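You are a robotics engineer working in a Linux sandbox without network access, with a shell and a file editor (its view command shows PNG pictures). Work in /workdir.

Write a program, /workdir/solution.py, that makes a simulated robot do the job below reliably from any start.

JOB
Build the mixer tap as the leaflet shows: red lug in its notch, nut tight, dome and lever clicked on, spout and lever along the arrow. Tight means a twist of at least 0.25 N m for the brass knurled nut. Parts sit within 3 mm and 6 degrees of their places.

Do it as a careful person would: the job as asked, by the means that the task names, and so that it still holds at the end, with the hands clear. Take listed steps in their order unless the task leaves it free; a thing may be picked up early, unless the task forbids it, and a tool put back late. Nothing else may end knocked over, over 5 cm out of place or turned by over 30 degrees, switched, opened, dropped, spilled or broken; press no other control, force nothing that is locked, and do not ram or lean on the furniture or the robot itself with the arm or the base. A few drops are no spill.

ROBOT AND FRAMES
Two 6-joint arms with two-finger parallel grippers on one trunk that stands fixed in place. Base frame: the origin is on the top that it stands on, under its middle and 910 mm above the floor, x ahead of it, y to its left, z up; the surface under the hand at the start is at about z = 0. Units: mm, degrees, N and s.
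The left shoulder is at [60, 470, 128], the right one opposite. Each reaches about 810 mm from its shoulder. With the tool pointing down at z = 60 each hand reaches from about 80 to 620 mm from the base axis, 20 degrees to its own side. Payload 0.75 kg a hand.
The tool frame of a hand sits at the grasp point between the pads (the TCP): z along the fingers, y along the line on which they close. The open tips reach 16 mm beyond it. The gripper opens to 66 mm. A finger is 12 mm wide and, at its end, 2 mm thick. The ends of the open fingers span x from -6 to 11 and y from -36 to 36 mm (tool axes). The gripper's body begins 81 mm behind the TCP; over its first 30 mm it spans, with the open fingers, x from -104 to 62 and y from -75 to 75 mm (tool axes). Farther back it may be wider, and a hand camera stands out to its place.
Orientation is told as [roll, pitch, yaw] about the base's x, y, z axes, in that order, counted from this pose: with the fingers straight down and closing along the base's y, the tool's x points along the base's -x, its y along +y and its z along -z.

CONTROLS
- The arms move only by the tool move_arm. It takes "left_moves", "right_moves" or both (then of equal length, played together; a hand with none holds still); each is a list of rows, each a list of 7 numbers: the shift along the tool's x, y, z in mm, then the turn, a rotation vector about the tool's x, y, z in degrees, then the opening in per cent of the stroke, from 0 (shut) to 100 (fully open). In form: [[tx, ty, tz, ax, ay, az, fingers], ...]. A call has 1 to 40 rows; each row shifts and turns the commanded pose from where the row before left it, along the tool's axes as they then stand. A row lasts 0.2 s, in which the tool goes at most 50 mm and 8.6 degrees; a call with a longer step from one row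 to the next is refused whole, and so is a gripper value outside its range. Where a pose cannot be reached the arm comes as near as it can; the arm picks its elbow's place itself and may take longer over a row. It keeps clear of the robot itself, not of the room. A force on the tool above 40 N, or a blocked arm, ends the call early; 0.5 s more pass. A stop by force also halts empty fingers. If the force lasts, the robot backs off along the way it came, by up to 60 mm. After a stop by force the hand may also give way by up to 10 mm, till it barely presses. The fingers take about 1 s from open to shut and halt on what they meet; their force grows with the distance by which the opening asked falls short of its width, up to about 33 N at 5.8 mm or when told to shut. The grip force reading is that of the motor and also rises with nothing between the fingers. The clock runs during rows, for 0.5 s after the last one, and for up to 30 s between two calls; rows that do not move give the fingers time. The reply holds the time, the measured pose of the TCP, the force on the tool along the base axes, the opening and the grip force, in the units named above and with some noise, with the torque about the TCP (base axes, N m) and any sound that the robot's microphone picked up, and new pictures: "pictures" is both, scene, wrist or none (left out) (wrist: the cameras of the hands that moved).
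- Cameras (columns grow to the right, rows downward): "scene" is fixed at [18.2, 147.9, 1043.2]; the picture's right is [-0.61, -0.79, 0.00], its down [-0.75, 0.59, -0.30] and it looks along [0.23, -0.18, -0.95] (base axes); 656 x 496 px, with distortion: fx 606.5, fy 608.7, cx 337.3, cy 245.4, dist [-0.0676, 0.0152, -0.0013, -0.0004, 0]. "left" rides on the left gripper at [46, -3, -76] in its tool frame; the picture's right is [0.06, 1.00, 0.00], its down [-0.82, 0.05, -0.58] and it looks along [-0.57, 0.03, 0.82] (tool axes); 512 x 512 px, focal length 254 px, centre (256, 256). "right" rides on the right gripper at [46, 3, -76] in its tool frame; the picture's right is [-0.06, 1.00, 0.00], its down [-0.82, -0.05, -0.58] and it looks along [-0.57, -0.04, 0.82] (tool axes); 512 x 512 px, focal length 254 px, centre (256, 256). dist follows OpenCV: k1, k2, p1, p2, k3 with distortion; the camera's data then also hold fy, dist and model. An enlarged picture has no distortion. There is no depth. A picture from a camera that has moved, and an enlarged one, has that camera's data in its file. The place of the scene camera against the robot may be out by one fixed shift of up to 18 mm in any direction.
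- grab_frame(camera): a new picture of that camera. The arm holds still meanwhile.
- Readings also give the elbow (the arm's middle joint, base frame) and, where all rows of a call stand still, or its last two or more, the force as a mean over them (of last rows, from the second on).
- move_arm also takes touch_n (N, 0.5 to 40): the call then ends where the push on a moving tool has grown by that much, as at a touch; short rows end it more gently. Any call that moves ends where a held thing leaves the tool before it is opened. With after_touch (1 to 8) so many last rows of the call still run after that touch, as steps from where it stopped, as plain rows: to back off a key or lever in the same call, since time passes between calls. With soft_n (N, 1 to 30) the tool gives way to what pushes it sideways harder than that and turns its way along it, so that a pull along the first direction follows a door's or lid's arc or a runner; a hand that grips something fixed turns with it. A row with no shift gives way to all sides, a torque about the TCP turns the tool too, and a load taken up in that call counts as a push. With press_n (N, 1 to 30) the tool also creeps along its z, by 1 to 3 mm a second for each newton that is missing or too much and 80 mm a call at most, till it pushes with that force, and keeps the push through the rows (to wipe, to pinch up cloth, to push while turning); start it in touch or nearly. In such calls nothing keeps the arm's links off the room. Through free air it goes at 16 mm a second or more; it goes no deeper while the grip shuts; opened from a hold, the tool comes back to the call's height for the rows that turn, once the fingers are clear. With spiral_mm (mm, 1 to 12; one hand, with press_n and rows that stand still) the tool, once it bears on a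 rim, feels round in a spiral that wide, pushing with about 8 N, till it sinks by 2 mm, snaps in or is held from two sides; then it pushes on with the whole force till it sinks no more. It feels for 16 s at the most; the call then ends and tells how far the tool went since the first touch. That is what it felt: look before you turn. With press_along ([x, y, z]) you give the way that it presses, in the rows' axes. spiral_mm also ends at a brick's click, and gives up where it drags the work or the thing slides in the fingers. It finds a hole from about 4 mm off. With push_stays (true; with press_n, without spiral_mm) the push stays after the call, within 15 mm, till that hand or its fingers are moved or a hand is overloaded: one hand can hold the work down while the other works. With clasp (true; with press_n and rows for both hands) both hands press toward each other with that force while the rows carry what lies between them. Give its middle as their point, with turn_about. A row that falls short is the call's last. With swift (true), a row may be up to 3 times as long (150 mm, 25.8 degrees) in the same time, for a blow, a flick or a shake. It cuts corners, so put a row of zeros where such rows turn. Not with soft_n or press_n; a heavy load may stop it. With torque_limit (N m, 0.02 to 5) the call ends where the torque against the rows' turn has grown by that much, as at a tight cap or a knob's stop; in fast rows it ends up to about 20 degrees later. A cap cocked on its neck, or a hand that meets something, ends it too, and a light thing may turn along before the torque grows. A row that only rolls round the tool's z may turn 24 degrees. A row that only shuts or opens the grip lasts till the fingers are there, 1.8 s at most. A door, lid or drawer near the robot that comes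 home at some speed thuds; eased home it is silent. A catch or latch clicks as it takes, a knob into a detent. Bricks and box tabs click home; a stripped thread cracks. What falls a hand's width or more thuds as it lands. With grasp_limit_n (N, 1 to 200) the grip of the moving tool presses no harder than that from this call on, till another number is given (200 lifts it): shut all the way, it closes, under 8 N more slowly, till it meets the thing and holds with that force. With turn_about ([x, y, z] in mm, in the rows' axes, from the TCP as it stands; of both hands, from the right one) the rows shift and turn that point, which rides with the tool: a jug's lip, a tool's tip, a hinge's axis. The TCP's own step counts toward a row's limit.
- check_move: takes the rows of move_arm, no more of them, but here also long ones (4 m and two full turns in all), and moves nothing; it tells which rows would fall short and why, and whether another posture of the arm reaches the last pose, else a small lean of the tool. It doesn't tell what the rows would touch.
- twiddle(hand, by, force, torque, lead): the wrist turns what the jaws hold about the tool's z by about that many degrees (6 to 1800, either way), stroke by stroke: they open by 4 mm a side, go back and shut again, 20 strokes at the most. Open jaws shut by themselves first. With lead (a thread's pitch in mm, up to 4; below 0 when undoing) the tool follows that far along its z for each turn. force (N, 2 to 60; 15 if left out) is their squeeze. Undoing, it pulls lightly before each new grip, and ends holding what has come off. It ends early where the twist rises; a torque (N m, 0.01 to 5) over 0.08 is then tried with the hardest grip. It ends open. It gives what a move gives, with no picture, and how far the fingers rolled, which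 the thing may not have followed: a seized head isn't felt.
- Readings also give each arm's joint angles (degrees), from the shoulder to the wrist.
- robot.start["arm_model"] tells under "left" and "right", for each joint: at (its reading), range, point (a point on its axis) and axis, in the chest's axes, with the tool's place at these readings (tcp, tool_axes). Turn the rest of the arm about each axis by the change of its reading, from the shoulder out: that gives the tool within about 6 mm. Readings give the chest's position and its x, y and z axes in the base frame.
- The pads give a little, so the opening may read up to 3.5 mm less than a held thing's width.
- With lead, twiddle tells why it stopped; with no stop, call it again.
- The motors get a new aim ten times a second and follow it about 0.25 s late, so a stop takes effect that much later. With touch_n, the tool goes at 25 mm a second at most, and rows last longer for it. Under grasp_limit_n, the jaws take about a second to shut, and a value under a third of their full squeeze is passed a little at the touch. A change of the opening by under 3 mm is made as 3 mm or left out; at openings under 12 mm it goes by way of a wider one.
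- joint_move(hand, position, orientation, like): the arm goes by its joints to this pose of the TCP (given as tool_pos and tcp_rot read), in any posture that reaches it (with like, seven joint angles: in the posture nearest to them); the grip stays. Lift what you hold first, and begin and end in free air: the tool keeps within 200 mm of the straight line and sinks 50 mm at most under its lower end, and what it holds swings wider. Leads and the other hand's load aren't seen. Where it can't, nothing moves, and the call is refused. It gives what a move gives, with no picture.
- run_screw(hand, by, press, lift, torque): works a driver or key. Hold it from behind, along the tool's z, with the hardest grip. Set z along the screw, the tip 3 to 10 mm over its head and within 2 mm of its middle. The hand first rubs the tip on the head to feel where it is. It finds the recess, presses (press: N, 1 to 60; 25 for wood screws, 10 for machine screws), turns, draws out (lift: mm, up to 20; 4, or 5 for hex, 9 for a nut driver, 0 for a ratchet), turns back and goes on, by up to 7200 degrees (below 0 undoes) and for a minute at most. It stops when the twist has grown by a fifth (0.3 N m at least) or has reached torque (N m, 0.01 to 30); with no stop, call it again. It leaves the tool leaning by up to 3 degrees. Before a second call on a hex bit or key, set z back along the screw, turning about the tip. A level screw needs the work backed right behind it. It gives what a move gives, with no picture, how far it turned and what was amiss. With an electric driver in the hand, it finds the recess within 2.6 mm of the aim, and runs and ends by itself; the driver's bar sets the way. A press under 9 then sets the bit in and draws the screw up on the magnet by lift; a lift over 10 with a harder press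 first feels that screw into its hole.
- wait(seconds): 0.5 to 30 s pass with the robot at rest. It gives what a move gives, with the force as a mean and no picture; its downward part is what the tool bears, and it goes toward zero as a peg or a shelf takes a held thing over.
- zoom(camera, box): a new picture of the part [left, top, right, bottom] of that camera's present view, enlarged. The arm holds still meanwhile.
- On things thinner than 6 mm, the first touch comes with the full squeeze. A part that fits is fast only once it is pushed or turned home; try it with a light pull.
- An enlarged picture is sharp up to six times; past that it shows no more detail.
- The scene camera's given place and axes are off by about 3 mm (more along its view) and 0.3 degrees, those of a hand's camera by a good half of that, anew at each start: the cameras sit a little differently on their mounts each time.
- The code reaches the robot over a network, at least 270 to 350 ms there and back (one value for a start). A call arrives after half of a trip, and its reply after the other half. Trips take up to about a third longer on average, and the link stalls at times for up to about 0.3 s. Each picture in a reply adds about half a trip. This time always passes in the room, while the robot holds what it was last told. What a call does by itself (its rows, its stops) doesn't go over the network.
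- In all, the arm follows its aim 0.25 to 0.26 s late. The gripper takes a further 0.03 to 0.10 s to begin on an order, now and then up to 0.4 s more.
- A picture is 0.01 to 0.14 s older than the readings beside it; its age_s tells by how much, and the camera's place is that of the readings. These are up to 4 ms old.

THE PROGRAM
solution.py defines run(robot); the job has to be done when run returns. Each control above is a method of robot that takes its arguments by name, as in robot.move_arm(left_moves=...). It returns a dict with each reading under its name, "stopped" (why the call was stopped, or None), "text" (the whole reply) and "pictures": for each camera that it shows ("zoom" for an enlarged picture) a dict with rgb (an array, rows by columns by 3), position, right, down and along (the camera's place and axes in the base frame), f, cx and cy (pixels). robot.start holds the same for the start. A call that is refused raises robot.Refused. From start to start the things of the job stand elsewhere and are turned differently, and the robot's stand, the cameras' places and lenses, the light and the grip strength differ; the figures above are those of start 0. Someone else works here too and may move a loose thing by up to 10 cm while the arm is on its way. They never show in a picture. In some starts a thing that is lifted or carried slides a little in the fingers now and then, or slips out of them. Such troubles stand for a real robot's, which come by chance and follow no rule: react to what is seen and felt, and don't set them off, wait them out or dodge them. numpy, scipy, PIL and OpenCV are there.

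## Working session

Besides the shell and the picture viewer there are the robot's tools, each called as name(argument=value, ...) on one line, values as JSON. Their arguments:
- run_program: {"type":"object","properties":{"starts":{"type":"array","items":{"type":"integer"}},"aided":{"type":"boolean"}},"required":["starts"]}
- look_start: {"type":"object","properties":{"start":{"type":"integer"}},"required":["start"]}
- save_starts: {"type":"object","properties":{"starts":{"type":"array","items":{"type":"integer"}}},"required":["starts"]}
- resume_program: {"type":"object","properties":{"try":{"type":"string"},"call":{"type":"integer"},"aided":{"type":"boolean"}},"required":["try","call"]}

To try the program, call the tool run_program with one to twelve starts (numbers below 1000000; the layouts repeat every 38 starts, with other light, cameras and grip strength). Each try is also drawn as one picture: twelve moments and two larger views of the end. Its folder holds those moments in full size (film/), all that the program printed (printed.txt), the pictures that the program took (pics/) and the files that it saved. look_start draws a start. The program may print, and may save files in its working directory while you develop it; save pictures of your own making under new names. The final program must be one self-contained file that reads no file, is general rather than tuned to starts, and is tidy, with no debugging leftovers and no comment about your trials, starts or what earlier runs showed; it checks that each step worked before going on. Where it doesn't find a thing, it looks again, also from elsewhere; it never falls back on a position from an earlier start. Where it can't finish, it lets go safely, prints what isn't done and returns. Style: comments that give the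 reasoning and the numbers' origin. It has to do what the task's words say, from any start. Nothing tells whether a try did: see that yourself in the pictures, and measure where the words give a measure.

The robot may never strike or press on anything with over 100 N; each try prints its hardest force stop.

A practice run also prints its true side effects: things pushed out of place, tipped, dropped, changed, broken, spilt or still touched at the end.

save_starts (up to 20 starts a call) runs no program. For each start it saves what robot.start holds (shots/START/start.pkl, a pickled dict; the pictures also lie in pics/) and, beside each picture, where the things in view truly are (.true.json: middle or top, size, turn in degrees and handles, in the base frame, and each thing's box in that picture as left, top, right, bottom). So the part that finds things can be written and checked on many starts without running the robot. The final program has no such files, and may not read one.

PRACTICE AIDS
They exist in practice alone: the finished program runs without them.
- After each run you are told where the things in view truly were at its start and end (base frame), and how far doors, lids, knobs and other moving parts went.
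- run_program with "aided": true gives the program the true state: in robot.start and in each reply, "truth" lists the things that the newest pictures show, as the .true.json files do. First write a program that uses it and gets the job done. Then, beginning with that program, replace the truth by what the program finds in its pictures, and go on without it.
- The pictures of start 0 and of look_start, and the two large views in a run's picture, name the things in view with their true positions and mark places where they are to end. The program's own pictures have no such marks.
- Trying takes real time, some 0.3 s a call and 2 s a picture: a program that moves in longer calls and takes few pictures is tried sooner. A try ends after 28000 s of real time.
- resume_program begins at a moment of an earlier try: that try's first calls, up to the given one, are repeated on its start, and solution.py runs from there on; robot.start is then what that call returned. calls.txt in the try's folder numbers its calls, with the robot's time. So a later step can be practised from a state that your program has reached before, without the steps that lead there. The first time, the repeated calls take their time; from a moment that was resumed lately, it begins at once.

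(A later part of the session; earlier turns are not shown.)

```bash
        choice = choose_stroke(self.room, name, options, self.on_axis(z, angle), degrees, ["block", *self.seated])
        if choice is None:
            raise Trouble(f"neither hand can reach the {name} on the tap")
        hand, grasp, arc = choice
        snaps = hand.snaps
        self.take(hand, name, grasp)
        angle = yaw(self.seated.pop(name))
        if not by_nozzle:
            hand.settle(self.on_axis(self.held(hand)[2, 3], angle) @ inv(hand.hold), 2.0, hand.hold[:3, 3])
            self.sink(hand, angle)
            self.press(hand, 1, 6)
        if name == "spout":
            z = self.held(hand)[2, 3]
            hand.follow(self.arc(hand, self.on_axis(z, angle) @ inv(hand.hold), arc, step=3), spin=4)
            if arc == degrees:
                self.refit_hold(hand)
                hand.settle(self.on_axis(z) @ inv(hand.hold), 1.0)
            log(' swivelled', untwist(self.held(hand)), txt(hand))  #DBG
        if arc == degrees and not by_nozzle:
            self.click(hand, snaps)
            self.press(hand, 1, 8)
        elif hand.snaps > snaps:
            self.fast.add(name)
        self.release(hand)

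    def screw(self):
        """Runs the nut down in strokes, clockwise, and tightens it. Before each new grip the nut is
        seen afresh, so that the fingers close round it and do not drag the block."""
        self.note("nut", self.poses["block"] @ shift(*self.seated["nut"][:3, 3]))
        options = [grasp for grasp in grasps("nut") if grasp.cost < 3]
        choice = choose_stroke(self.room, "nut", options, self.poses["nut"], -300, ["block", *self.seated])
        if choice is None:
            raise Trouble("neither hand can reach the nut on the tap")
        hand, grasp, arc = choice
        self.take(hand, "nut", grasp)
        turned = 0.0
        while True:
            self.seated.pop("nut")
            start = self.held(hand)
            tool = self.on_axis(start[2, 3]) @ grasp.tool
            went = self.stroke(hand, tool, arc)
            turned -= went
            log(' stroke', round(went), round(turned), untwist(self.held(hand)), txt(hand))  #DBG
            # From its first thread to its seat the nut takes three turns.
            if "nut" in self.fast or turned > 5 * 360:
                break
            z = self.held(hand)[2, 3]
            hand.load = None
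            hand.grip(STROKE)
            hand.follow(self.arc(hand, self.on_axis(z, went) @ grasp.tool, -went))
            seen = inv(self.poses["block"]) @ self.refit(hand, "nut", self.on_axis(z), 2, 1)
            self.set_block(self.poses["block"] @ shift(*seen[:2, 3]))
            self.note("nut", self.on_axis(seen[2, 3]))
            self.shut(hand, "nut", grasp)
        self.release(hand)

    def stroke(self, hand, tool, arc):
        """One stroke of the nut, slow enough that the stop on torque comes within 0.5 N m. Gives
        how far it went."""
        def resistance():
            return hand.torque @ self.poses["block"][:3, 2]

        went, first = 0.0, yaw(self.held(hand))
        while went > arc + 2:
            block = self.poses["block"]
            here = block @ shift(z=PITCH * went / 360) @ turn(Z, went) @ inv(block) @ tool
            part = max(arc - went, -75)
            stopped = hand.follow(self.arc(hand, here, part, PITCH, 2.4), torque_limit=0.2)
            self.check_grip(hand)
            went += wrap(yaw(self.held(hand)) - first - went)
            log('  turned', round(went, 1), stopped, resistance(), untwist(self.held(hand))[:3], txt(hand))  #DBG
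            if stopped or resistance() > 0.25:
                # The wrist gives a degree for 0.14 N m. If it is the seat, the hand stays behind.
                before = yaw(self.held(hand))
                for _ in range(14):
                    if resistance() > TIGHT:
                        self.fast.add("nut")
                        return went
                    if wrap(before - yaw(self.held(hand))) > 5:
                        break
                    hand.follow(self.arc(hand, hand.pose, -1.0))
                    log('   step', round(wrap(yaw(self.held(hand)) - first), 2), resistance(), txt(hand))  #DBG
                went += wrap(yaw(self.held(hand)) - first - went)
            if part > -75 and not stopped:
                break
        return went

    # -- the whole ------------------------------------------------------------------------------
    def advance(self, name):
        """One step toward having this part home, and a look at what came of it."""
        if name not in self.poses:
            self.search(name, self.last_seen)
            self.note(name, self.poses[name])
        if name not in self.seated or not self.engaged(name, self.seated[name]):
            self.mount(name)
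        elif name == "nut":
            self.screw()
        elif name == "cartridge":
            self.mount(name)
        else:
            self.push_home(name)
        self.look_at(name)

    def look_at(self, name):
        if name in self.seated:
            self.check(name)
        elif name in self.poses:
            self.last_seen = middle_of(name, self.poses[name])
            self.inspect(name, [self.poses[name]])

    def let_go(self):
        """Frees the hands after a trouble. A part that is still held stays on the tap if it is
        well on, and otherwise goes back to where it was taken."""
        for hand in self.hands:
            if hand.load:
                name, seat = hand.load, self.held(hand)
                on_tap = np.hypot(*seat[:2, 3]) < 8 and seat[2, 3] < SEATS[name].meets - 8
                if hand.gap < hand.width - 12:
                    hand.load = None
                    self.note(name, hand.pose @ hand.hold)
                    hand.grip(STROKE)
                    self.back_off(hand)
                elif on_tap or np.linalg.norm((hand.pose @ hand.hold - self.poses[name])[:3, 3]) < 8:
                    hand.press(-Z, 1, 8)
                    self.release(hand)
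                else:
                    hand.line(shift(z=20) @ hand.pose, 6)
                    self.set_down(hand, self.poses[name])
            elif not self.parked(hand):
                self.back_off(hand)

    def build(self, name):
        trouble = None
        for _ in range(14):
            try:
                if trouble:
                    log('TROUBLE', repr(trouble))  #DBG
                    self.let_go()
                    self.recover(name, trouble)
                    trouble = None
                if self.is_home(name):
                    return
                self.advance(name)
            except (Trouble, self.robot.Refused) as error:
                log(traceback.format_exc(limit=-3))  #DBG
                trouble = error
        raise Lost(f"the {name} is not home")

    def recover(self, name, trouble):
        """Looks again at whatever may have changed."""
        if isinstance(trouble, Missing) and trouble.args[0] == "block":
            self.find_block(min(self.hands, key=self.parked))
            self.refit_block(self.close_views(carry(self.poses["block"], TAP_TOP), 260, ["block", *self.seated]), [])
        if name in self.seated and isinstance(trouble, Missing) and trouble.args[0] == name:
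            try:
                self.check(name)
            except Missing as missing:
                if missing.args[0] == "block":
                    raise
                self.last_seen = self.poses.pop(name)[:3, 3]
                del self.seated[name]
        elif name in self.poses and carry(self.poses[name], SKINS[name])[:, 2].min() > BLOCK_TOP + 12 and name not in self.seated:
            self.last_seen = self.poses.pop(name)[:3, 3]
        else:
            self.look_at(name)

    def run(self):
        self.map_room(self.calibrate())
        for name in SEATS:
            log('=====', name, self.hands[0].reply['time_s'], self.hands[1].reply['time_s'])  #DBG
            self.build(name)
        # The work above it may have swivelled the spout.
        self.check("spout")
        self.build("spout")


def run(robot):
    job = Job(robot)
    try:
        job.run()
        print("The tap is built.")
    except (Trouble, Lost, robot.Refused) as error:
        log(traceback.format_exc())  #DBG
        print(f"Stopped: {error}. Not done: {', '.join(name for name in SEATS if not job.is_home(name))}.")
    for step in (job.let_go, *(lambda hand=hand: job.park(hand) for hand in job.hands)):
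        try:
            step()
        except (Trouble, robot.Refused) as error:
            print(f"The hands may not be clear: {error}.")
E
python3 - <<'E'
p='/workdir/src/d_arm.py';s=open(p).read()
s=s.replace('''class Lost(Exception):''','''class Missing(Trouble):
    """The thing of this name is not where it should be."""


class Lost(Exception):''')
s=s.replace("        self.hold = None  # its pose in the tool's axes\n","        self.hold = None  # its pose in the tool's axes\n        self.width = None  # its width between the pads\n")
open(p,'w').write(s)
E
cat > dev/build.sh <<'E'
#!/bin/bash
# usage: build.sh [extra files] -> solution.py (development build, with hooks)
cd /workdir; (for f in src/[a-y]_*.py dev/hooks.py "$@"; do cat $f; echo; done) > solution.py; python3 -m py_compile solution.py
E
cat > dev/plan.py <<'E'
exec(open('/workdir/dev/dv.py').read())
import os;os.chdir('/tmp');exec(open('/workdir/dev/hooks.py').read())
OUT=[]
def log(*a): OUT.append(' '.join(str(round(float(x),1) if isinstance(x,(float,np.floating)) else x) for x in a))
class R: pass
for s in map(int,sys.argv[1:]):
    r=R();r.start=pickle.load(open(f'/workdir/shots/{s}/start.pkl','rb'));T={NAMES.get(k,k):v for k,v in start_truth(s).items()}
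    j=Job(r);OUT.clear();t0=time.time()
    for n in T:
        if n!='board': j.poses[n]=guess(n,T[n])[0]
    j.poses['post']=shift(392,-212,9)
    if T['spout']['tilt']<20: del j.poses['post']
    for n in SEATS:
        if n in T:
            for P in guess(n,T[n]):
                j.poses[n]=P
                c=choose_grasp(j.room,n,j.ways_home(n),['block',*j.seated])
                if not c: choose_grasp(j.room,n,j.ways_aside(n));continue
                a=yaw(inv(j.poses['block'])@c[2].poses[-1]) if n in HEADED else 0
                if n=='spout' and (abs(a)>1 or c[1].width<30):
                    j.note(n,j.on_axis(60,a));k=choose_stroke(j.room,n,[g for g in grasps(n) if g.cost<3],j.on_axis(11,a),-a,['block',*j.seated]);j.seated.pop(n)
        j.note(n,j.on_axis(SEATS[n].home))
        if n=='nut': choose_stroke(j.room,n,[g for g in grasps(n) if g.cost<3],j.poses[n],-300,['block',*j.seated])
    import re
    print(s,f'{time.time()-t0:.0f}s',re.sub(r"np.float64|[(),']|choose |lean |way |ight|eft|\.0\b| 19.4| 54.4| 35.2| 48.7| 55.2| 45\b|tridge|troke",'',' | '.join(OUT)),flush=True)
E
A="$(seq 0 18)" B="$(seq 19 37)" dev/par.sh dev/plan.py
```

```text
0 1s spout 7 r lean 73 way 3.8 | s spout 75 133.1 r lean 0 arc 75 | spout 5 r lean 78 way 0 | s spout 0 60 r lean 0 arc 0 | car 0.1 l lean 0 way 0 | nut 0.5 l lean 0 way 0 | s nut -300 353.1 l lean 0 arc -300 | dome 0.1 l lean 8 way 0 | lever 0.9 l lean 0 way 0
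1 2s spout 7.9 r lean 77 way 4.3 | s spout 120 175.1 r lean 0 arc 120 | spout 4.2 r lean 73 way 0 | s spout 0 58 r lean 8 arc 0 | car 0.5 r lean 0 way 0 | nut 1.2 l lean 8 way 0 | s nut -300 353.2 r lean 0 arc -300 | dome 0.1 r lean 8 way 0 | lever 2 l lean 8 way 0
2 2s spout 4.8 r lean 82 way 0 | s spout 0 60 r lean 0 arc 0 | spout 8 r lean 82 way 4 | s spout -90 148.2 r lean 0 arc -90 | car 3.2 l lean 35 way 0 | nut 4.4 l lean 32 way 0 | s nut -300 353 r lean 0 arc -300 | dome 3.4 l lean 35 way 0 | lever 6.1 l lean 32 way 0
3 1s spout 0 r lean 0 way 0 | car 0.1 l lean 0 way 0 | nut 0.4 l lean 0 way 0 | s nut -300 349.2 l lean 8 arc -300 | dome 0.4 l lean 10 way 0 | lever 0.9 l lean 0 way 0
4 2s spout 5.1 r lean 77 way 0 | s spout 0 59.7 r lean 0 arc 0 | spout 7 r lean 68 way 3.7 | s spout -60 117.5 r lean 0 arc -60 | car 1.9 r lean 20 way 0 | nut 2.9 l lean 25 way 0 | s nut -300 353.1 r lean 0 arc -300 | dome 2.3 l lean 25 way 0 | lever 3.4 l lean 32 way 0
5 1s spout 3.9 r lean 73 way 0 | s spout 0 57.8 l lean 8 arc 0 | spout 6.9 r lean 64 way 3.3 | s spout -30 86.5 l lean 8 arc -30 | car 9.4 l lean 32 way 4.2 | car 7.5 l lean 45 way 0 | nut 1.1 l lean 8 way 0 | s nut -300 313 l lean 0 arc -300 | dome 0.6 l lean 16 way 0 | lever 1.7 l lean 10 way 0
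6 1s spout 6.9 r lean 70 way 3.7 | s spout 60 117.2 l lean 0 arc 60 | spout 5.6 r lean 32 way 0 | car 0.1 l lean 0 way 0 | nut 0.4 l lean 0 way 0 | s nut -300 352.6 l lean 0 arc -300 | dome 0.3 l lean 10 way 0 | lever 0.8 l lean 0 way 0
7 1s spout 3.4 r lean 70 way 0 | s spout 0 58.8 l lean 0 arc 0 | spout 3.5 r lean 73 way 0 | s spout 0 58.8 l lean 0 arc 0 | car 15.5 l lean 65 way 3.3 | car 6.3 l lean 45 way 0 | nut 0.4 l lean 0 way 0 | s nut -300 352.9 l lean 0 arc -300 | dome 0 l lean 0 way 0 | lever 1.1 l lean 0 way 0
8 1s spout 8.3 r lean 82 way 4.2 | s spout 105 160.5 l lean 0 arc 105 | spout 4.7 r lean 82 way 0 | s spout 0 59.9 l lean 0 arc 0 | car 0.1 l lean 0 way 0 | nut 0.4 l lean 0 way 0 | s nut -300 353 l lean 0 arc -300 | dome 0.2 l lean 8 way 0 | lever 1.2 l lean 0 way 0
9 2s spout 6 r lean 77 way 0 | s spout 0 59.9 l lean 0 arc 0 | spout 7.5 r lean 73 way 3.8 | s spout -75 134.1 l lean 0 arc -75 | car 1.3 l lean 10 way 0 | nut 0.4 l lean 0 way 0 | s nut -300 352.8 l lean 0 arc -300 | dome 0 l lean 0 way 0 | lever 1.1 l lean 0 way 0
10 2s spout 4.3 r lean 68 way 0 | s spout 0 57.6 r lean 0 arc 0 | spout 4.6 r lean 77 way 0 | s spout 0 57.6 r lean 0 arc 0 | car 1.1 r lean 16 way 0 | nut 4.5 l lean 35 way 0 | s nut -300 353.2 r lean 0 arc -300 | dome 2.9 r lean 16 way 0 | lever 9.1 l lean 45 way 0
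11 1s spout 5 r lean 32 way 0 | spout 5.4 r lean 59 way 0 | s spout 0 59.1 r lean 0 arc 0 | nut 2.1 l lean 20 way 0 | s nut -300 352.8 r lean 0 arc -300 | dome 1.5 l lean 25 way 0 | lever 2.8 l lean 20 way 0
12 1s spout 3.3 r lean 73 way 0 | s spout 0 58.6 l lean 0 arc 0 | spout 7.5 r lean 68 way 3.3 | s spout -30 87.1 l lean 0 arc -30 | car 4.5 l lean 32 way 0 | car inf None | car inf None | nut 0.4 l lean 0 way 0 | s nut -300 352.7 l lean 0 arc -300 | dome 0 l lean 0 way 0 | lever 1 l lean 0 way 0
13 1s spout 0.4 r lean 8 way 0 | car 0 l lean 0 way 0 | nut 0.4 l lean 0 way 0 | s nut -300 352.8 l lean 0 arc -300 | dome 0 l lean 0 way 0 | lever 0.9 l lean 0 way 0
14 1s spout 6.6 r lean 86 way 0 | s spout 0 55.3 l lean 8 arc 0 | spout 6.8 r lean 73 way 3.5 | s spout -45 102.8 l lean 8 arc -45 | car 0.4 l lean 8 way 0 | nut 1 l lean 8 way 0 | s nut -300 316.6 l lean 0 arc -300 | dome 1.3 l lean 20 way 0 | lever 1.7 l lean 10 way 0
15 2s spout 4.1 r lean 82 way 0 | s spout 0 57.6 l lean 0 arc 0 | spout 3.8 r lean 73 way 0 | s spout 0 57.6 l lean 0 arc 0 | car 0 l lean 0 way 0 | nut 0.5 l lean 0 way 0 | s nut -300 353 l lean 0 arc -300 | dome 0.1 l lean 8 way 0 | lever 1.8 l lean 0 way 0
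16 2s spout 6.8 r lean 82 way 0 | s spout 0 59.7 l lean 0 arc 0 | spout 8.5 r lean 82 way 4 | s spout -90 149 l lean 0 arc -90 | car 1.2 r lean 16 way 0 | nut 0.4 l lean 0 way 0 | s nut -300 353.1 l lean 0 arc -300 | dome 0 l lean 0 way 0 | lever 0.8 l lean 0 way 0
17 1s spout 4.2 r lean 82 way 0 | s spout 0 58.7 l lean 0 arc 0 | spout 4 r lean 73 way 0 | s spout 0 58.7 l lean 0 arc 0 | car 0.1 l lean 0 way 0 | nut 0.4 l lean 0 way 0 | s nut -300 352.6 l lean 0 arc -300 | dome 0 l lean 0 way 0 | lever 0.8 l lean 0 way 0
18 2s spout 4.2 r lean 77 way 0 | s spout 0 58.6 r lean 0 arc 0 | spout 7.2 r lean 73 way 3.5 | s spout -45 101.4 r lean 0 arc -45 | car 2.3 l lean 25 way 0 | nut 0.9 l lean 8 way 0 | s nut -300 352.9 r lean 0 arc -300 | dome 0.5 l lean 16 way 0 | lever 1.4 l lean 8 way 0
19 1s spout 0.7 r lean 0 way 0 | car 1.1 l lean 16 way 0 | nut 1.8 l lean 20 way 0 | s nut -300 353.2 r lean 0 arc -300 | dome 1.2 l lean 16 way 0 | lever 2.2 l lean 20 way 0
20 2s spout 7.7 r lean 82 way 3.8 | s spout 75 133 r lean 0 arc 75 | spout 5.4 r lean 78 way 0 | s spout 0 60 r lean 0 arc 0 | car 0.9 l lean 10 way 0 | nut 1.7 l lean 10 way 0 | s nut -300 352.6 r lean 0 arc -300 | dome 0.5 l lean 16 way 0 | lever 2 l lean 10 way 0
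21 1s spout 8.2 r lean 86 way 3.2 | s spout 15 73.6 l lean 0 arc 15 | spout 3.6 r lean 73 way 0 | s spout 0 58.6 l lean 0 arc 0 | car 0.2 l lean 8 way 0 | nut 0.4 l lean 0 way 0 | s nut -300 352.6 l lean 0 arc -300 | dome 0 l lean 0 way 0 | lever 2.7 l lean 0 way 0
22 1s spout 8.6 r lean 73 way 4 | s spout 90 142.8 r lean 0 arc 90 | spout 4.9 r lean 78 way 0 | s spout 0 60 l lean 0 arc 0 | car 11.3 l lean 45 way 3.3 | car 9.2 l lean 32 way 3.8 | nut 0.4 l lean 0 way 0 | s nut -300 331.3 l lean 8 arc -300 | dome 0 l lean 0 way 0 | lever 0.8 l lean 0 way 0
23 2s spout 4.8 r lean 32 way 0 | spout 6.9 r lean 70 way 3.3 | s spout -30 83.2 l lean 16 arc -30 | car 0.8 l lean 16 way 0 | nut 1.6 l lean 16 way 0 | s nut -300 116.6 l lean 25 arc -135 | dome 0.9 l lean 16 way 0 | lever 2.2 l lean 16 way 0
24 1s spout 7.5 r lean 77 way 3.3 | s spout 30 88.4 l lean 0 arc 30 | spout 3.9 r lean 73 way 0 | s spout 0 57.7 l lean 0 arc 0 | car 0 l lean 0 way 0 | nut 0.5 l lean 0 way 0 | s nut -300 353.1 l lean 0 arc -300 | dome 0.1 l lean 8 way 0 | lever 0.8 l lean 0 way 0
25 1s spout 0.8 r lean 10 way 0 | car 0.1 l lean 0 way 0 | nut 0.4 l lean 0 way 0 | s nut -300 353.1 l lean 0 arc -300 | dome 0.5 r lean 16 way 0 | lever 0.8 l lean 0 way 0
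26 2s spout 7.5 r lean 73 way 3.8 | s spout 75 133.4 r lean 0 arc 75 | spout 4.7 r lean 64 way 0 | s spout 0 60 r lean 0 arc 0 | car 0.1 l lean 8 way 0 | nut 0.8 l lean 8 way 0 | s nut -300 353 r lean 0 arc -300 | dome 0.3 l lean 8 way 0 | lever 1.5 l lean 8 way 0
27 2s spout 5.9 r lean 77 way 0 | s spout 0 59.7 r lean 0 arc 0 | spout 7.6 r lean 82 way 3.7 | s spout -60 117.4 r lean 0 arc -60 | car 10.3 l lean 32 way 4.3 | car 5.9 l lean 45 way 0 | nut 2.9 l lean 25 way 0 | s nut -300 353 r lean 0 arc -300 | dome 1.9 l lean 25 way 0 | lever 3.4 l lean 32 way 0
28 2s spout 0.6 r lean 0 way 0 | car 9.2 l lean 45 way 3.7 | car 9.2 l lean 45 way 3.3 | nut 3.7 l lean 32 way 0 | s nut -300 353.1 r lean 0 arc -300 | dome 3.1 l lean 35 way 0 | lever 3.9 l lean 32 way 0
29 2s spout 4.1 r lean 70 way 0 | s spout 0 58.4 r lean 8 arc 0 | spout 7.3 r lean 68 way 4 | s spout -90 145.6 r lean 8 arc -90 | car 8.6 l lean 32 way 3.8 | car 8.7 l lean 55 way 0 | nut 3.1 l lean 25 way 0 | s nut -300 352.6 r lean 0 arc -300 | dome 2.7 l lean 32 way 0 | lever 3.4 l lean 32 way 0
30 2s spout 7.7 r lean 82 way 4 | s spout 90 143.7 l lean 0 arc 90 | spout 4.8 r lean 78 way 0 | s spout 0 58.4 r lean 8 arc 0 | car 0.4 l lean 0 way 0 | nut 0.6 l lean 0 way 0 | s nut -300 353.1 l lean 0 arc -300 | dome 0.6 l lean 10 way 0 | lever 1.1 l lean 0 way 0
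31 1s spout 3.3 r lean 25 way 0 | car 0 l lean 0 way 0 | nut 0.4 l lean 0 way 0 | s nut -300 352.7 l lean 0 arc -300 | dome 0 l lean 0 way 0 | lever 0.9 l lean 0 way 0
32 2s spout 3.3 r lean 70 way 0 | s spout 0 58.6 l lean 0 arc 0 | spout 3.6 r lean 73 way 0 | s spout 0 58.6 l lean 0 arc 0 | car inf None | car inf None | car inf None | car inf None | nut 0.4 l lean 0 way 0 | s nut -300 352.7 l lean 0 arc -300 | dome 0 l lean 0 way 0 | lever 1 l lean 0 way 0
33 3s spout 5.3 r lean 32 way 0 | spout 8.5 r lean 68 way 3.8 | s spout -75 131.8 r lean 0 arc -75 | car 0.1 r lean 0 way 0 | nut 2.4 l lean 20 way 0 | s nut -300 353.2 r lean 0 arc -300 | dome 0.9 r lean 16 way 0 | lever 4.1 l lean 20 way 0
34 2s spout 7.3 r lean 73 way 4.2 | s spout 105 163 r lean 0 arc 105 | spout 4 r lean 73 way 0 | s spout 0 60 l lean 0 arc 0 | car 0.1 l lean 0 way 0 | nut 0.4 l lean 0 way 0 | s nut -300 353.1 l lean 0 arc -300 | dome 0.1 l lean 0 way 0 | lever 0.8 l lean 0 way 0
35 2s spout 4.1 r lean 70 way 0 | s spout 0 58.3 r lean 8 arc 0 | spout 7.3 r lean 68 way 4 | s spout -90 141.9 l lean 16 arc -90 | car 3.3 l lean 20 way 0 | nut 1.6 l lean 16 way 0 | s nut -300 322.2 r lean 0 arc -300 | dome 1 l lean 16 way 0 | lever 2.2 l lean 20 way 0
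36 1s spout 7.2 r lean 73 way 3.7 | s spout 60 116.4 r lean 8 arc 60 | spout 5.5 r lean 78 way 0 | s spout 0 59.5 l lean 0 arc 0 | car 0.1 l lean 0 way 0 | nut 0.4 l lean 0 way 0 | s nut -300 353.2 r lean 0 arc -300 | dome 0 l lean 0 way 0 | lever 0.3 l lean 0 way 0
37 1s spout 4 r lean 82 way 0 | s spout 0 59.3 l lean 0 arc 0 | spout 6.7 r lean 78 way 0 | s spout 0 59.3 l lean 0 arc 0 | car 0.3 l lean 0 way 0 | nut 0.4 l lean 0 way 0 | s nut -300 353.1 l lean 0 arc -300 | dome 0.1 l lean 0 way 0 | lever 1.1 l lean 0 way 0
```

```bash
cd /workdir; ls; ls src dev; wc -l src/*; cat dev/build.sh; cat dev/hooks.py
```

```text
__pycache__
dev
pics
runs
shots
solution.py
src
start0
v
dev:
base.py
blockfits.pkl
build.sh
close1.py
close2.py
close3.py
close4.py
closeposes.pkl
det0.py
det1.py
det2.py
det3.py
det4.py
det5.py
dv.py
err2.py
errmodel.py
geom.py
hooks.py
lay.py
leaf.py
mont.py
ortho.py
par.sh
plan.py
showp.py
sv.py
t_close.py
t_common.py
t_fric.py
t_settle.py
t_survey.py
t_x1.py
tab.py

src:
a_geo.py
b_shape.py
c_fit.py
d_arm.py
e_parts.py
f_calib.py
g_room.py
h_grasp.py
i_search.py
j_bench.py
k_job.py
   91 src/a_geo.py
  189 src/b_shape.py
  146 src/c_fit.py
  262 src/d_arm.py
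   47 src/e_parts.py
   52 src/f_calib.py
   94 src/g_room.py
  131 src/h_grasp.py
  160 src/i_search.py
  230 src/j_bench.py
  518 src/k_job.py
 1920 total
#!/bin/bash
# usage: build.sh [extra files] -> solution.py (development build, with hooks)
cd /workdir; (for f in src/[a-y]_*.py dev/hooks.py "$@"; do cat $f; echo; done) > solution.py; python3 -m py_compile solution.py
import pickle,os,time,traceback
np.set_printoptions(precision=2,suppress=True,linewidth=190)
LOG=open('log.txt','w')
def log(*a): print(*[round(float(x),2) if isinstance(x,(float,np.floating)) else x for x in a],file=LOG,flush=True)
NAMES={'tap body block':'block','tap cartridge':'cartridge','swivel spout':'spout','brass knurled nut':'nut','chrome dome cover':'dome','tap lever':'lever','tap leaflet':'leaflet','tap parts board':'board'}
def truth(r): return {NAMES.get(t['name'],t['name']):t for t in r.get('truth',[])}
def tab(view): return {'rgb':view.rgb,'f':view.f,'cx':view.centre[0],'cy':view.centre[1],'pose':view.pose,'free':np.packbits(view.free)}
PICS=open('pics.pkl','wb')
def keep(tag,v,items): pickle.dump((tag,tab(v),[(n,p) for n,p in items]),PICS);PICS.flush()
def extra(r): return [l for l in r['text'].split('\n') if l and not any(l.startswith(k) for k in('time_s','stops so','stopped in','left_','right_','chest','left joints','right joints'))]
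def txt(h):
    r=h.reply
    return f"t={r['time_s']} gap={h.gap} F={h.force.round(1)} T={h.torque}"
def heard(h):
    if h.reply['stopped'] or extra(h.reply): log('    !!',txt(h),h.reply['stopped'],extra(h.reply))
def guess(name,t):
    c=np.array(t['centre']);P=frame(c)@turn(Z,t['yaw'])
    if name=='block': return [frame((*c[:2],BLOCK_TOP))@turn(Z,t['yaw'])@shift(-60)]
    if name=='leaflet': return [frame((*c[:2],0))@turn(Z,t['yaw']+90)@shift(-96.5)]
    off={'cartridge':(0,1.5,-33),'nut':(0,0,-14),'dome':(0,0,-27),'lever':(-38,0,-19),'spout':(-86,0,-58)}[name]
    if t['tilt']>60: return [P@turn(X,a)@shift(*off) for a in(90,-90)]
    return [P@shift(*off)]
def dump(V,B):
    pickle.dump(([dict(tab(v),tag='survey',hand=v.hand.name,q=v.q,raw=v.pose) for v in V],B,{}),open('survey2.pkl','wb'))
```

```bash
cd /workdir; cat src/a_geo.py src/b_shape.py src/c_fit.py
```

```text
import copy
import itertools
import re
from collections import namedtuple

import cv2
import numpy as np
from scipy.optimize import least_squares
from scipy.spatial.distance import cdist
from scipy.spatial.transform import Rotation

# ---------------------------------------------------------------------------------------------
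# Poses: 4 x 4 matrices, millimetres and degrees
# ---------------------------------------------------------------------------------------------
X, Y, Z = np.eye(3)


def unit(v):
    v = np.asarray(v, float)
    return v / np.maximum(np.linalg.norm(v, axis=-1, keepdims=True), 1e-12)


def frame(origin=(0, 0, 0), axes=None):
    pose = np.eye(4)
    pose[:3, 3] = origin
    if axes is not None:
        pose[:3, :3] = axes
    return pose


def shift(x=0.0, y=0.0, z=0.0):
    return frame((x, y, z))


def turn(axis, degrees=1.0):
    """Turn about an axis through the origin; the axis's length scales the angle."""
    return frame(axes=Rotation.from_rotvec(np.multiply(axis, degrees), degrees=True).as_matrix())


def inv(pose):
    return frame(-pose[:3, :3].T @ pose[:3, 3], pose[:3, :3].T)


def carry(pose, points):
    return np.asarray(points, float) @ pose[:3, :3].T + pose[:3, 3]


def rotvec(pose):
    return Rotation.from_matrix(pose[:3, :3]).as_rotvec(degrees=True)


def twist(six):
    """Pose of a shift (first three numbers) and a rotation vector (last three)."""
    return frame(six[:3]) @ turn(six[3:])


def untwist(pose):
    return np.r_[pose[:3, 3], rotvec(pose)]


def wrap(degrees):
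    return (degrees + 180.0) % 360.0 - 180.0


def bearing(v):
    return np.degrees(np.arctan2(v[1], v[0]))


def heading(degrees):
    return np.array([np.cos(np.radians(degrees)), np.sin(np.radians(degrees)), 0.0])


def angle_between(a, b):
    return np.degrees(np.arccos(np.clip(unit(a) @ unit(b), -1, 1)))


def frame_zx(origin, z, x):
    """Frame with this z axis whose x axis comes as near to the given one as it can."""
    z = unit(z)
    y = unit(np.cross(z, x))
    return frame(origin, np.column_stack([np.cross(y, z), y, z]))


def tilt(pose):
    return angle_between(pose[:3, 2], Z)


def yaw(pose):
    return bearing(pose[:3, 0])


# ---------------------------------------------------------------------------------------------
# Shapes: they tell which edges a camera sees, and which lines of sight they block
# ---------------------------------------------------------------------------------------------
SKIN = 0.3  # solids are thinned by this much, so that they do not hide their own edges


def _span(start, along, low, high):
    """Stretch of t in which start + t * along lies between low and high."""
    along = np.where(np.abs(along) < 1e-9, 1e-9, along)
    a, b = (low - start) / along, (high - start) / along
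    return np.minimum(a, b), np.maximum(a, b)


def _span_round(start, along, radius):
    """Stretch of t in which the line lies within the radius of the z axis."""
    a = np.maximum((along[:, :2] ** 2).sum(1), 1e-12)
    b = (start[:, :2] * along[:, :2]).sum(1)
    disc = b * b - a * ((start[:, :2] ** 2).sum(1) - radius ** 2)
    root = np.sqrt(np.maximum(disc, 0))
    return np.where(disc > 0, (-b - root) / a, 9.0), np.where(disc > 0, (-b + root) / a, -9.0)


def _outside(excess):
    """Signed distance to a solid, from how far a point lies beyond each pair of its faces."""
    return np.linalg.norm(np.maximum(excess, 0), axis=-1) + np.minimum(excess.max(-1), 0)


def _line(a, b, step):
    n = max(1, int(round(np.linalg.norm(b - a) / step)))
    return a + np.outer((np.arange(n) + 0.5) / n, b - a), np.tile(unit(b - a), (n, 1))


class Lathe:
    """Body of revolution about z. The outer and inner walls are rows of (radius, z, weight)
    from the foot up; the weight tells how surely the crease at that place shows in a picture."""

    def __init__(self, outer, inner=(), at=None, outline=1.0):
        self.at = np.eye(4) if at is None else at
        self.outline = outline
        outer, inner = np.array(outer, float), np.array(inner, float).reshape(-1, 3)
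        if not len(inner):
            inner = np.array([(0, outer[0, 1], 0), (0, outer[-1, 1], 0)])
        self.walls = len(outer) - 1
        self.loop = np.vstack([outer, inner[::-1]])
        run = np.roll(self.loop[:, :2], -1, 0) - self.loop[:, :2]
        self.normals = unit(np.column_stack([run[:, 1], -run[:, 0]]))
        levels = np.unique(self.loop[:, 1])
        self.rings = []
        for low, high in zip(levels, levels[1:]):
            ends = [low + 1e-3, high - 1e-3]
            self.rings.append((low + SKIN, high - SKIN,
                               np.interp(ends, inner[:, 1], inner[:, 0], 0, 0).max(),
                               np.interp(ends, outer[:, 1], outer[:, 0]).min()))

    def edges(self, eye, step):
        for i, (r, z, weight) in enumerate(self.loop):
            if r == 0:
                continue
            n = max(12, int(2 * np.pi * r / step))
            phi = (np.arange(n) + 0.5) * 2 * np.pi / n
            out = np.column_stack([np.cos(phi), np.sin(phi), np.zeros(n)])
            points = r * out + z * Z
            before, after = (((nr * out + nz * Z) * (eye - points)).sum(1) > 0
                             for nr, nz in self.normals[[i - 1, i]])
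            weights = np.where(before & after, weight,
                               np.where(before | after, max(weight, self.outline / 2), 0))
            yield points, np.cross(Z, out), weights
            nr, nz = self.normals[i]
            if i < self.walls and nr > 0.1:
                graze = (nr * r + nz * (z - eye[2])) / (nr * max(np.hypot(*eye[:2]), 1e-6))
                r2, z2 = self.loop[i + 1, :2]
                if abs(graze) < 1 and abs(z2 - z) > step / 2:
                    for sign in (1, -1):
                        side = heading(bearing(eye) + sign * np.degrees(np.arccos(graze)))
                        points, tangents = _line(r * side + z * Z, r2 * side + z2 * Z, step)
                        yield points, tangents, np.full(len(points), self.outline)

    def hides(self, points, eye):
        along = eye - points
        hidden = np.zeros(len(points), bool)
        for low, high, bore, radius in self.rings:
            if high > low:
                a, b = _span(points[:, 2], along[:, 2], low, high)
                c, d = _span_round(points, along, radius - SKIN)
                a, b = np.maximum(np.maximum(a, c), 0), np.minimum(np.minimum(b, d), 1)
                c, d = _span_round(points, along, bore + SKIN if bore else 0)
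                hidden |= (a < b) & ((a < c) | (b > d))
        return hidden

    def distance(self, points):
        low, high = self.loop[:, 1].min(), self.loop[:, 1].max()
        return _outside(np.stack([np.hypot(points[..., 0], points[..., 1]) - self.loop[:, 0].max(),
                                  np.abs(points[..., 2] - (low + high) / 2) - (high - low) / 2], -1))

    def skin(self):
        radii, levels = self.loop[:self.walls + 1, :2].T
        return [np.interp(z, levels, radii) * heading(a) + z * Z for a in range(0, 360, 45)
                for z in np.linspace(levels[0], levels[-1], 2 + int(np.ptp(levels) / 35))]


class Box:
    """Box between two corners."""

    def __init__(self, low, high, weight=1.0, at=None):
        self.at = np.eye(4) if at is None else at
        self.corners, self.weight = np.array([low, high], float), weight

    def edges(self, eye, step):
        facing = np.array([eye < self.corners[0], eye > self.corners[1]])
        for k in range(3):
            i, j = (k + 1) % 3, (k + 2) % 3
            for si, sj in ((0, 0), (0, 1), (1, 0), (1, 1)):
                if facing[si, i] or facing[sj, j]:
                    ends = self.corners.copy()
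                    ends[:, i], ends[:, j] = self.corners[si, i], self.corners[sj, j]
                    points, tangents = _line(*ends, step)
                    crease = facing[si, i] and facing[sj, j]
                    yield points, tangents, np.full(len(points), self.weight * (1 - 0.3 * crease))

    def hides(self, points, eye):
        a, b = _span(points, eye - points, self.corners[0] + SKIN, self.corners[1] - SKIN)
        return np.maximum(a.max(1), 0) < np.minimum(b.min(1), 1)

    def distance(self, points):
        return _outside(np.abs(points - self.corners.mean(0)) - np.ptp(self.corners, axis=0) / 2)

    def skin(self):
        return list(itertools.product(*self.corners.T))


class Wire:
    """A chain of edges that hides nothing. With a face, it is a mark seen from that side only."""

    def __init__(self, corners, weight=1.0, face=None):
        self.at = np.eye(4)
        self.corners, self.weight, self.face = np.array(corners, float), weight, face

    def edges(self, eye, step):
        if self.face is None or (eye - self.corners[0]) @ self.face > 0:
            for a, b in zip(self.corners, self.corners[1:]):
                points, tangents = _line(a, b, step)
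                yield points, tangents, np.full(len(points), self.weight)

    def hides(self, points, eye):
        return np.zeros(len(points), bool)

    def distance(self, points):
        return np.full(points.shape[:-1], np.inf)

    def skin(self):
        return list(self.corners[:1])


def placed(shapes, pose):
    """The same shapes, set at this pose."""
    shapes = [copy.copy(shape) for shape in shapes]
    for shape in shapes:
        shape.at = pose @ shape.at
    return shapes


def skin_of(shapes):
    """Some points all over the surface."""
    return np.vstack([carry(shape.at, shape.skin()) for shape in shapes])


def clear_of(shapes, points):
    """Each point's distance from the nearest of the shapes; below 0 inside."""
    return np.min([shape.distance(carry(inv(shape.at), points)) for shape in shapes], 0)


def hidden_by(shapes, points, eye):
    hidden = np.zeros(len(points), bool)
    for shape in shapes:
        back = inv(shape.at)
        hidden |= shape.hides(carry(back, points), carry(back, eye))
    return hidden


def seen_edges(shapes, eye, step):
    """Points on the edges that are seen from the eye, their tangents and weights."""
    found = [(carry(shape.at, p), t @ shape.at[:3, :3].T, w) for shape in shapes
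             for p, t, w in shape.edges(carry(inv(shape.at), eye), step)]
    points, tangents, weights = (np.concatenate(part) for part in zip(*found))
    keep = weights > 0
    keep[keep] = ~hidden_by(shapes, points[keep], eye)
    return points[keep], tangents[keep], weights[keep]


# ---------------------------------------------------------------------------------------------
# Pictures, and fitting a shape's edges to them
# ---------------------------------------------------------------------------------------------
def sample(image, pixels):
    """Image values at pixel coordinates; a pixel's middle is half a unit from its corner."""
    at = (pixels - 0.5).astype(np.float32)
    return cv2.remap(image, at[..., 0], at[..., 1], cv2.INTER_LINEAR,
                     borderMode=cv2.BORDER_REPLICATE)


class View:
    """A pinhole picture. pose is the camera's (x right, y down, z ahead); free marks the pixels
    that the fingers do not cover."""

    def __init__(self, picture, pose=None):
        self.rgb, self.f = picture["rgb"], float(picture["f"])
        self.centre = np.array([picture["cx"], picture["cy"]], float)
        self.size = np.array(self.rgb.shape[1::-1])
        self.pose = pose if pose is not None else frame_zx(
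            picture["position"], picture["along"], picture["right"])
        self.free = np.ones(self.rgb.shape[:2], np.uint8)
        self.slopes = {}

    def project(self, points):
        local = carry(inv(self.pose), points)
        return self.centre + self.f * local[..., :2] / np.maximum(local[..., 2:], 1.0)

    def rays(self, pixels):
        flat = (np.asarray(pixels, float) - self.centre) / self.f
        return np.concatenate([flat, np.ones_like(flat[..., :1])], -1) @ self.pose[:3, :3].T

    def on_level(self, pixels, z):
        rays = self.rays(pixels)
        return self.pose[:3, 3] + rays * (z - self.pose[2, 3]) / np.minimum(rays[..., 2:], -1e-3)

    def shows(self, pixels):
        at = np.clip(pixels, 0, self.size - 1).astype(int)
        inside = ((pixels > 2) & (pixels < self.size - 2)).all(-1)
        return inside & (self.free[at[..., 1], at[..., 0]] > 0)

    def slope(self, blur):
        """Gradients of the logarithm of each colour: alike in light and in shadow. The 25 grey
        levels added keep the grain of dark places small."""
        if blur not in self.slopes:
            smooth = cv2.GaussianBlur(np.log(self.rgb.astype(np.float32) + 25), (0, 0), blur)
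            self.slopes[blur] = [cv2.Sobel(smooth, -1, k, 1 - k, scale=2.5 * blur / 8)
                                 for k in (1, 0)]
        return self.slopes[blur]

    def edge_evidence(self, pixels, normals, blur):
        """0 to 1: how clearly an edge runs across these normals. The steps in the wood's grain
        are about 0.02 to 0.05 in the logarithm, those at a part's rim mostly over 0.15."""
        gx, gy = (sample(g, pixels) for g in self.slope(blur))
        nx, ny = normals[..., :1], normals[..., 1:]
        across, along = (np.sqrt((g ** 2).mean(-1)) for g in (gx * nx + gy * ny, gx * ny - gy * nx))
        step = np.maximum(across - 1.5 * along, 0)
        return step, step ** 2 / (step ** 2 + 0.09 ** 2)


class Fit:
    """A fitted pose, the share of the expected edges that was found (score), the length of the
    edges in view (seen, mm) and the covariance of a shift and turn in the shape's own axes."""

    def __init__(self, pose, score=0.0, seen=0.0, cov=None):
        self.pose, self.score, self.seen = pose, score, seen
        self.cov = np.eye(6) * 1e4 if cov is None else cov


def _search_lines(shapes, pose, view, reach, step, others):
    """Edges that lie within reach (mm) to either side of the shape's edges. Gives their offsets
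    (mm) and strengths, each line's weight, and how a twist of the pose moves it."""
    camera = inv(pose) @ view.pose
    eye = camera[:3, 3]
    points, tangents, weights = seen_edges(shapes, eye, step)
    there = carry(pose, points)
    pixels = view.project(there)
    keep = view.shows(pixels) & ((points - eye) @ camera[:3, 2] > 20)
    keep &= ~hidden_by(others, there, view.pose[:3, 3])
    if keep.sum() < 4:
        return None
    points, tangents, weights, pixels = points[keep], tangents[keep], weights[keep], pixels[keep]
    across = np.cross(unit(points - eye), tangents)
    weights = weights * np.linalg.norm(across, axis=1)
    across = unit(across)
    in_picture = across @ camera[:3, :2]
    scale = view.f / ((points - eye) @ camera[:3, 2]) / np.linalg.norm(in_picture, axis=1)
    normals = unit(in_picture)
    wide = max(reach * np.median(scale), 2.5)
    blur = 0.9 if wide < 14 else 1.6 if wide < 40 else 2.8
    gap = blur * 0.7
    offsets = np.arange(-np.ceil(wide / gap) - 1, np.ceil(wide / gap) + 2) * gap
    spots = pixels[:, None] + offsets[:, None] * normals[:, None]
    size, evidence = view.edge_evidence(spots, normals[:, None], blur)
    left, mid, right = size[:, :-2], size[:, 1:-1], size[:, 2:]
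    strength = evidence[:, 1:-1] * ((mid > left) & (mid >= right) & view.shows(spots[:, 1:-1]))
    peak = offsets[1:-1] + gap * np.clip(
        (right - left) / np.maximum(2 * (2 * mid - left - right), 1e-6), -0.5, 0.5)
    best = np.argsort(-strength, 1)[:, :5]
    moves = np.hstack([across, np.radians(np.cross(points, across))])
    return (np.take_along_axis(peak, best, 1) / scale[:, None],
            np.take_along_axis(strength, best, 1), weights, moves, 1 / scale)


def fit_shape(shapes, views, start, cov, reach=6.0, step=2.0, others=(), guesses=24, slack=0.12):
    """Fit the pose of the shapes to the views, from a start that is up to reach (mm) off.

    cov is the doubt in the start, as a covariance of a shift and turn in the shapes' axes.
    others are placed shapes that may stand in the way; slack (mm) is how far views may disagree.
    Each search line keeps several edges; many guesses settle among them, the best one goes on."""
    firm = np.linalg.inv(cov)
    random = np.random.default_rng(0)
    pose, result = start, Fit(start)
    reaches = [reach]
    while reaches[-1] > max(1.0, 4 * slack):
        reaches.append(reaches[-1] / 2.2)
    for reach in reaches + reaches[-1:]:
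        lines = [_search_lines(shapes, pose, view, reach, step, others) for view in views]
        lines = [found for found in lines if found is not None]
        if not lines:
            return Fit(pose)
        offset, strength, weight, moves, pixel = (np.concatenate(part) for part in zip(*lines))
        # Errors are shared along an edge, so about 12 mm of it count as one measurement.
        weight = weight * step / 12.0
        pull = untwist(inv(pose) @ start)
        loose = firm + (moves.T * weight) @ moves / weight.sum() * 6 / (reach * 0.6) ** 2
        trials = random.multivariate_normal(np.zeros(6), np.linalg.inv(loose),
                                            guesses if reach > 1.0 else 1)
        trials[0] = 0
        for blur in np.geomspace(reach / 3, reach / 8, 6):
            sigma = np.hypot(np.hypot(blur, slack), 0.45 * pixel)
            miss = offset - (trials @ moves.T)[..., None]
            like = strength * np.exp(-0.5 * (miss / sigma[:, None]) ** 2)
            total = like.sum(-1)
            trust = weight / sigma ** 2 / (total + 0.3)
            normal = (moves.T * (trust * total)[:, None]) @ moves + firm
            push = (trust * (like * miss).sum(-1)) @ moves + (pull - trials) @ firm
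            merit = (np.log(np.minimum(total, 1) + 0.3) @ weight
                     - 0.5 * (((trials - pull) @ firm) * (trials - pull)).sum(1))
            trials = trials + np.linalg.solve(normal, push[..., None])[..., 0]
        best = np.argmax(merit)
        pose = pose @ twist(trials[best])
        result = Fit(pose, like[best].max(-1) @ weight / weight.sum(), 12.0 * weight.sum(),
                     np.linalg.inv(normal[best]))
    return result
```

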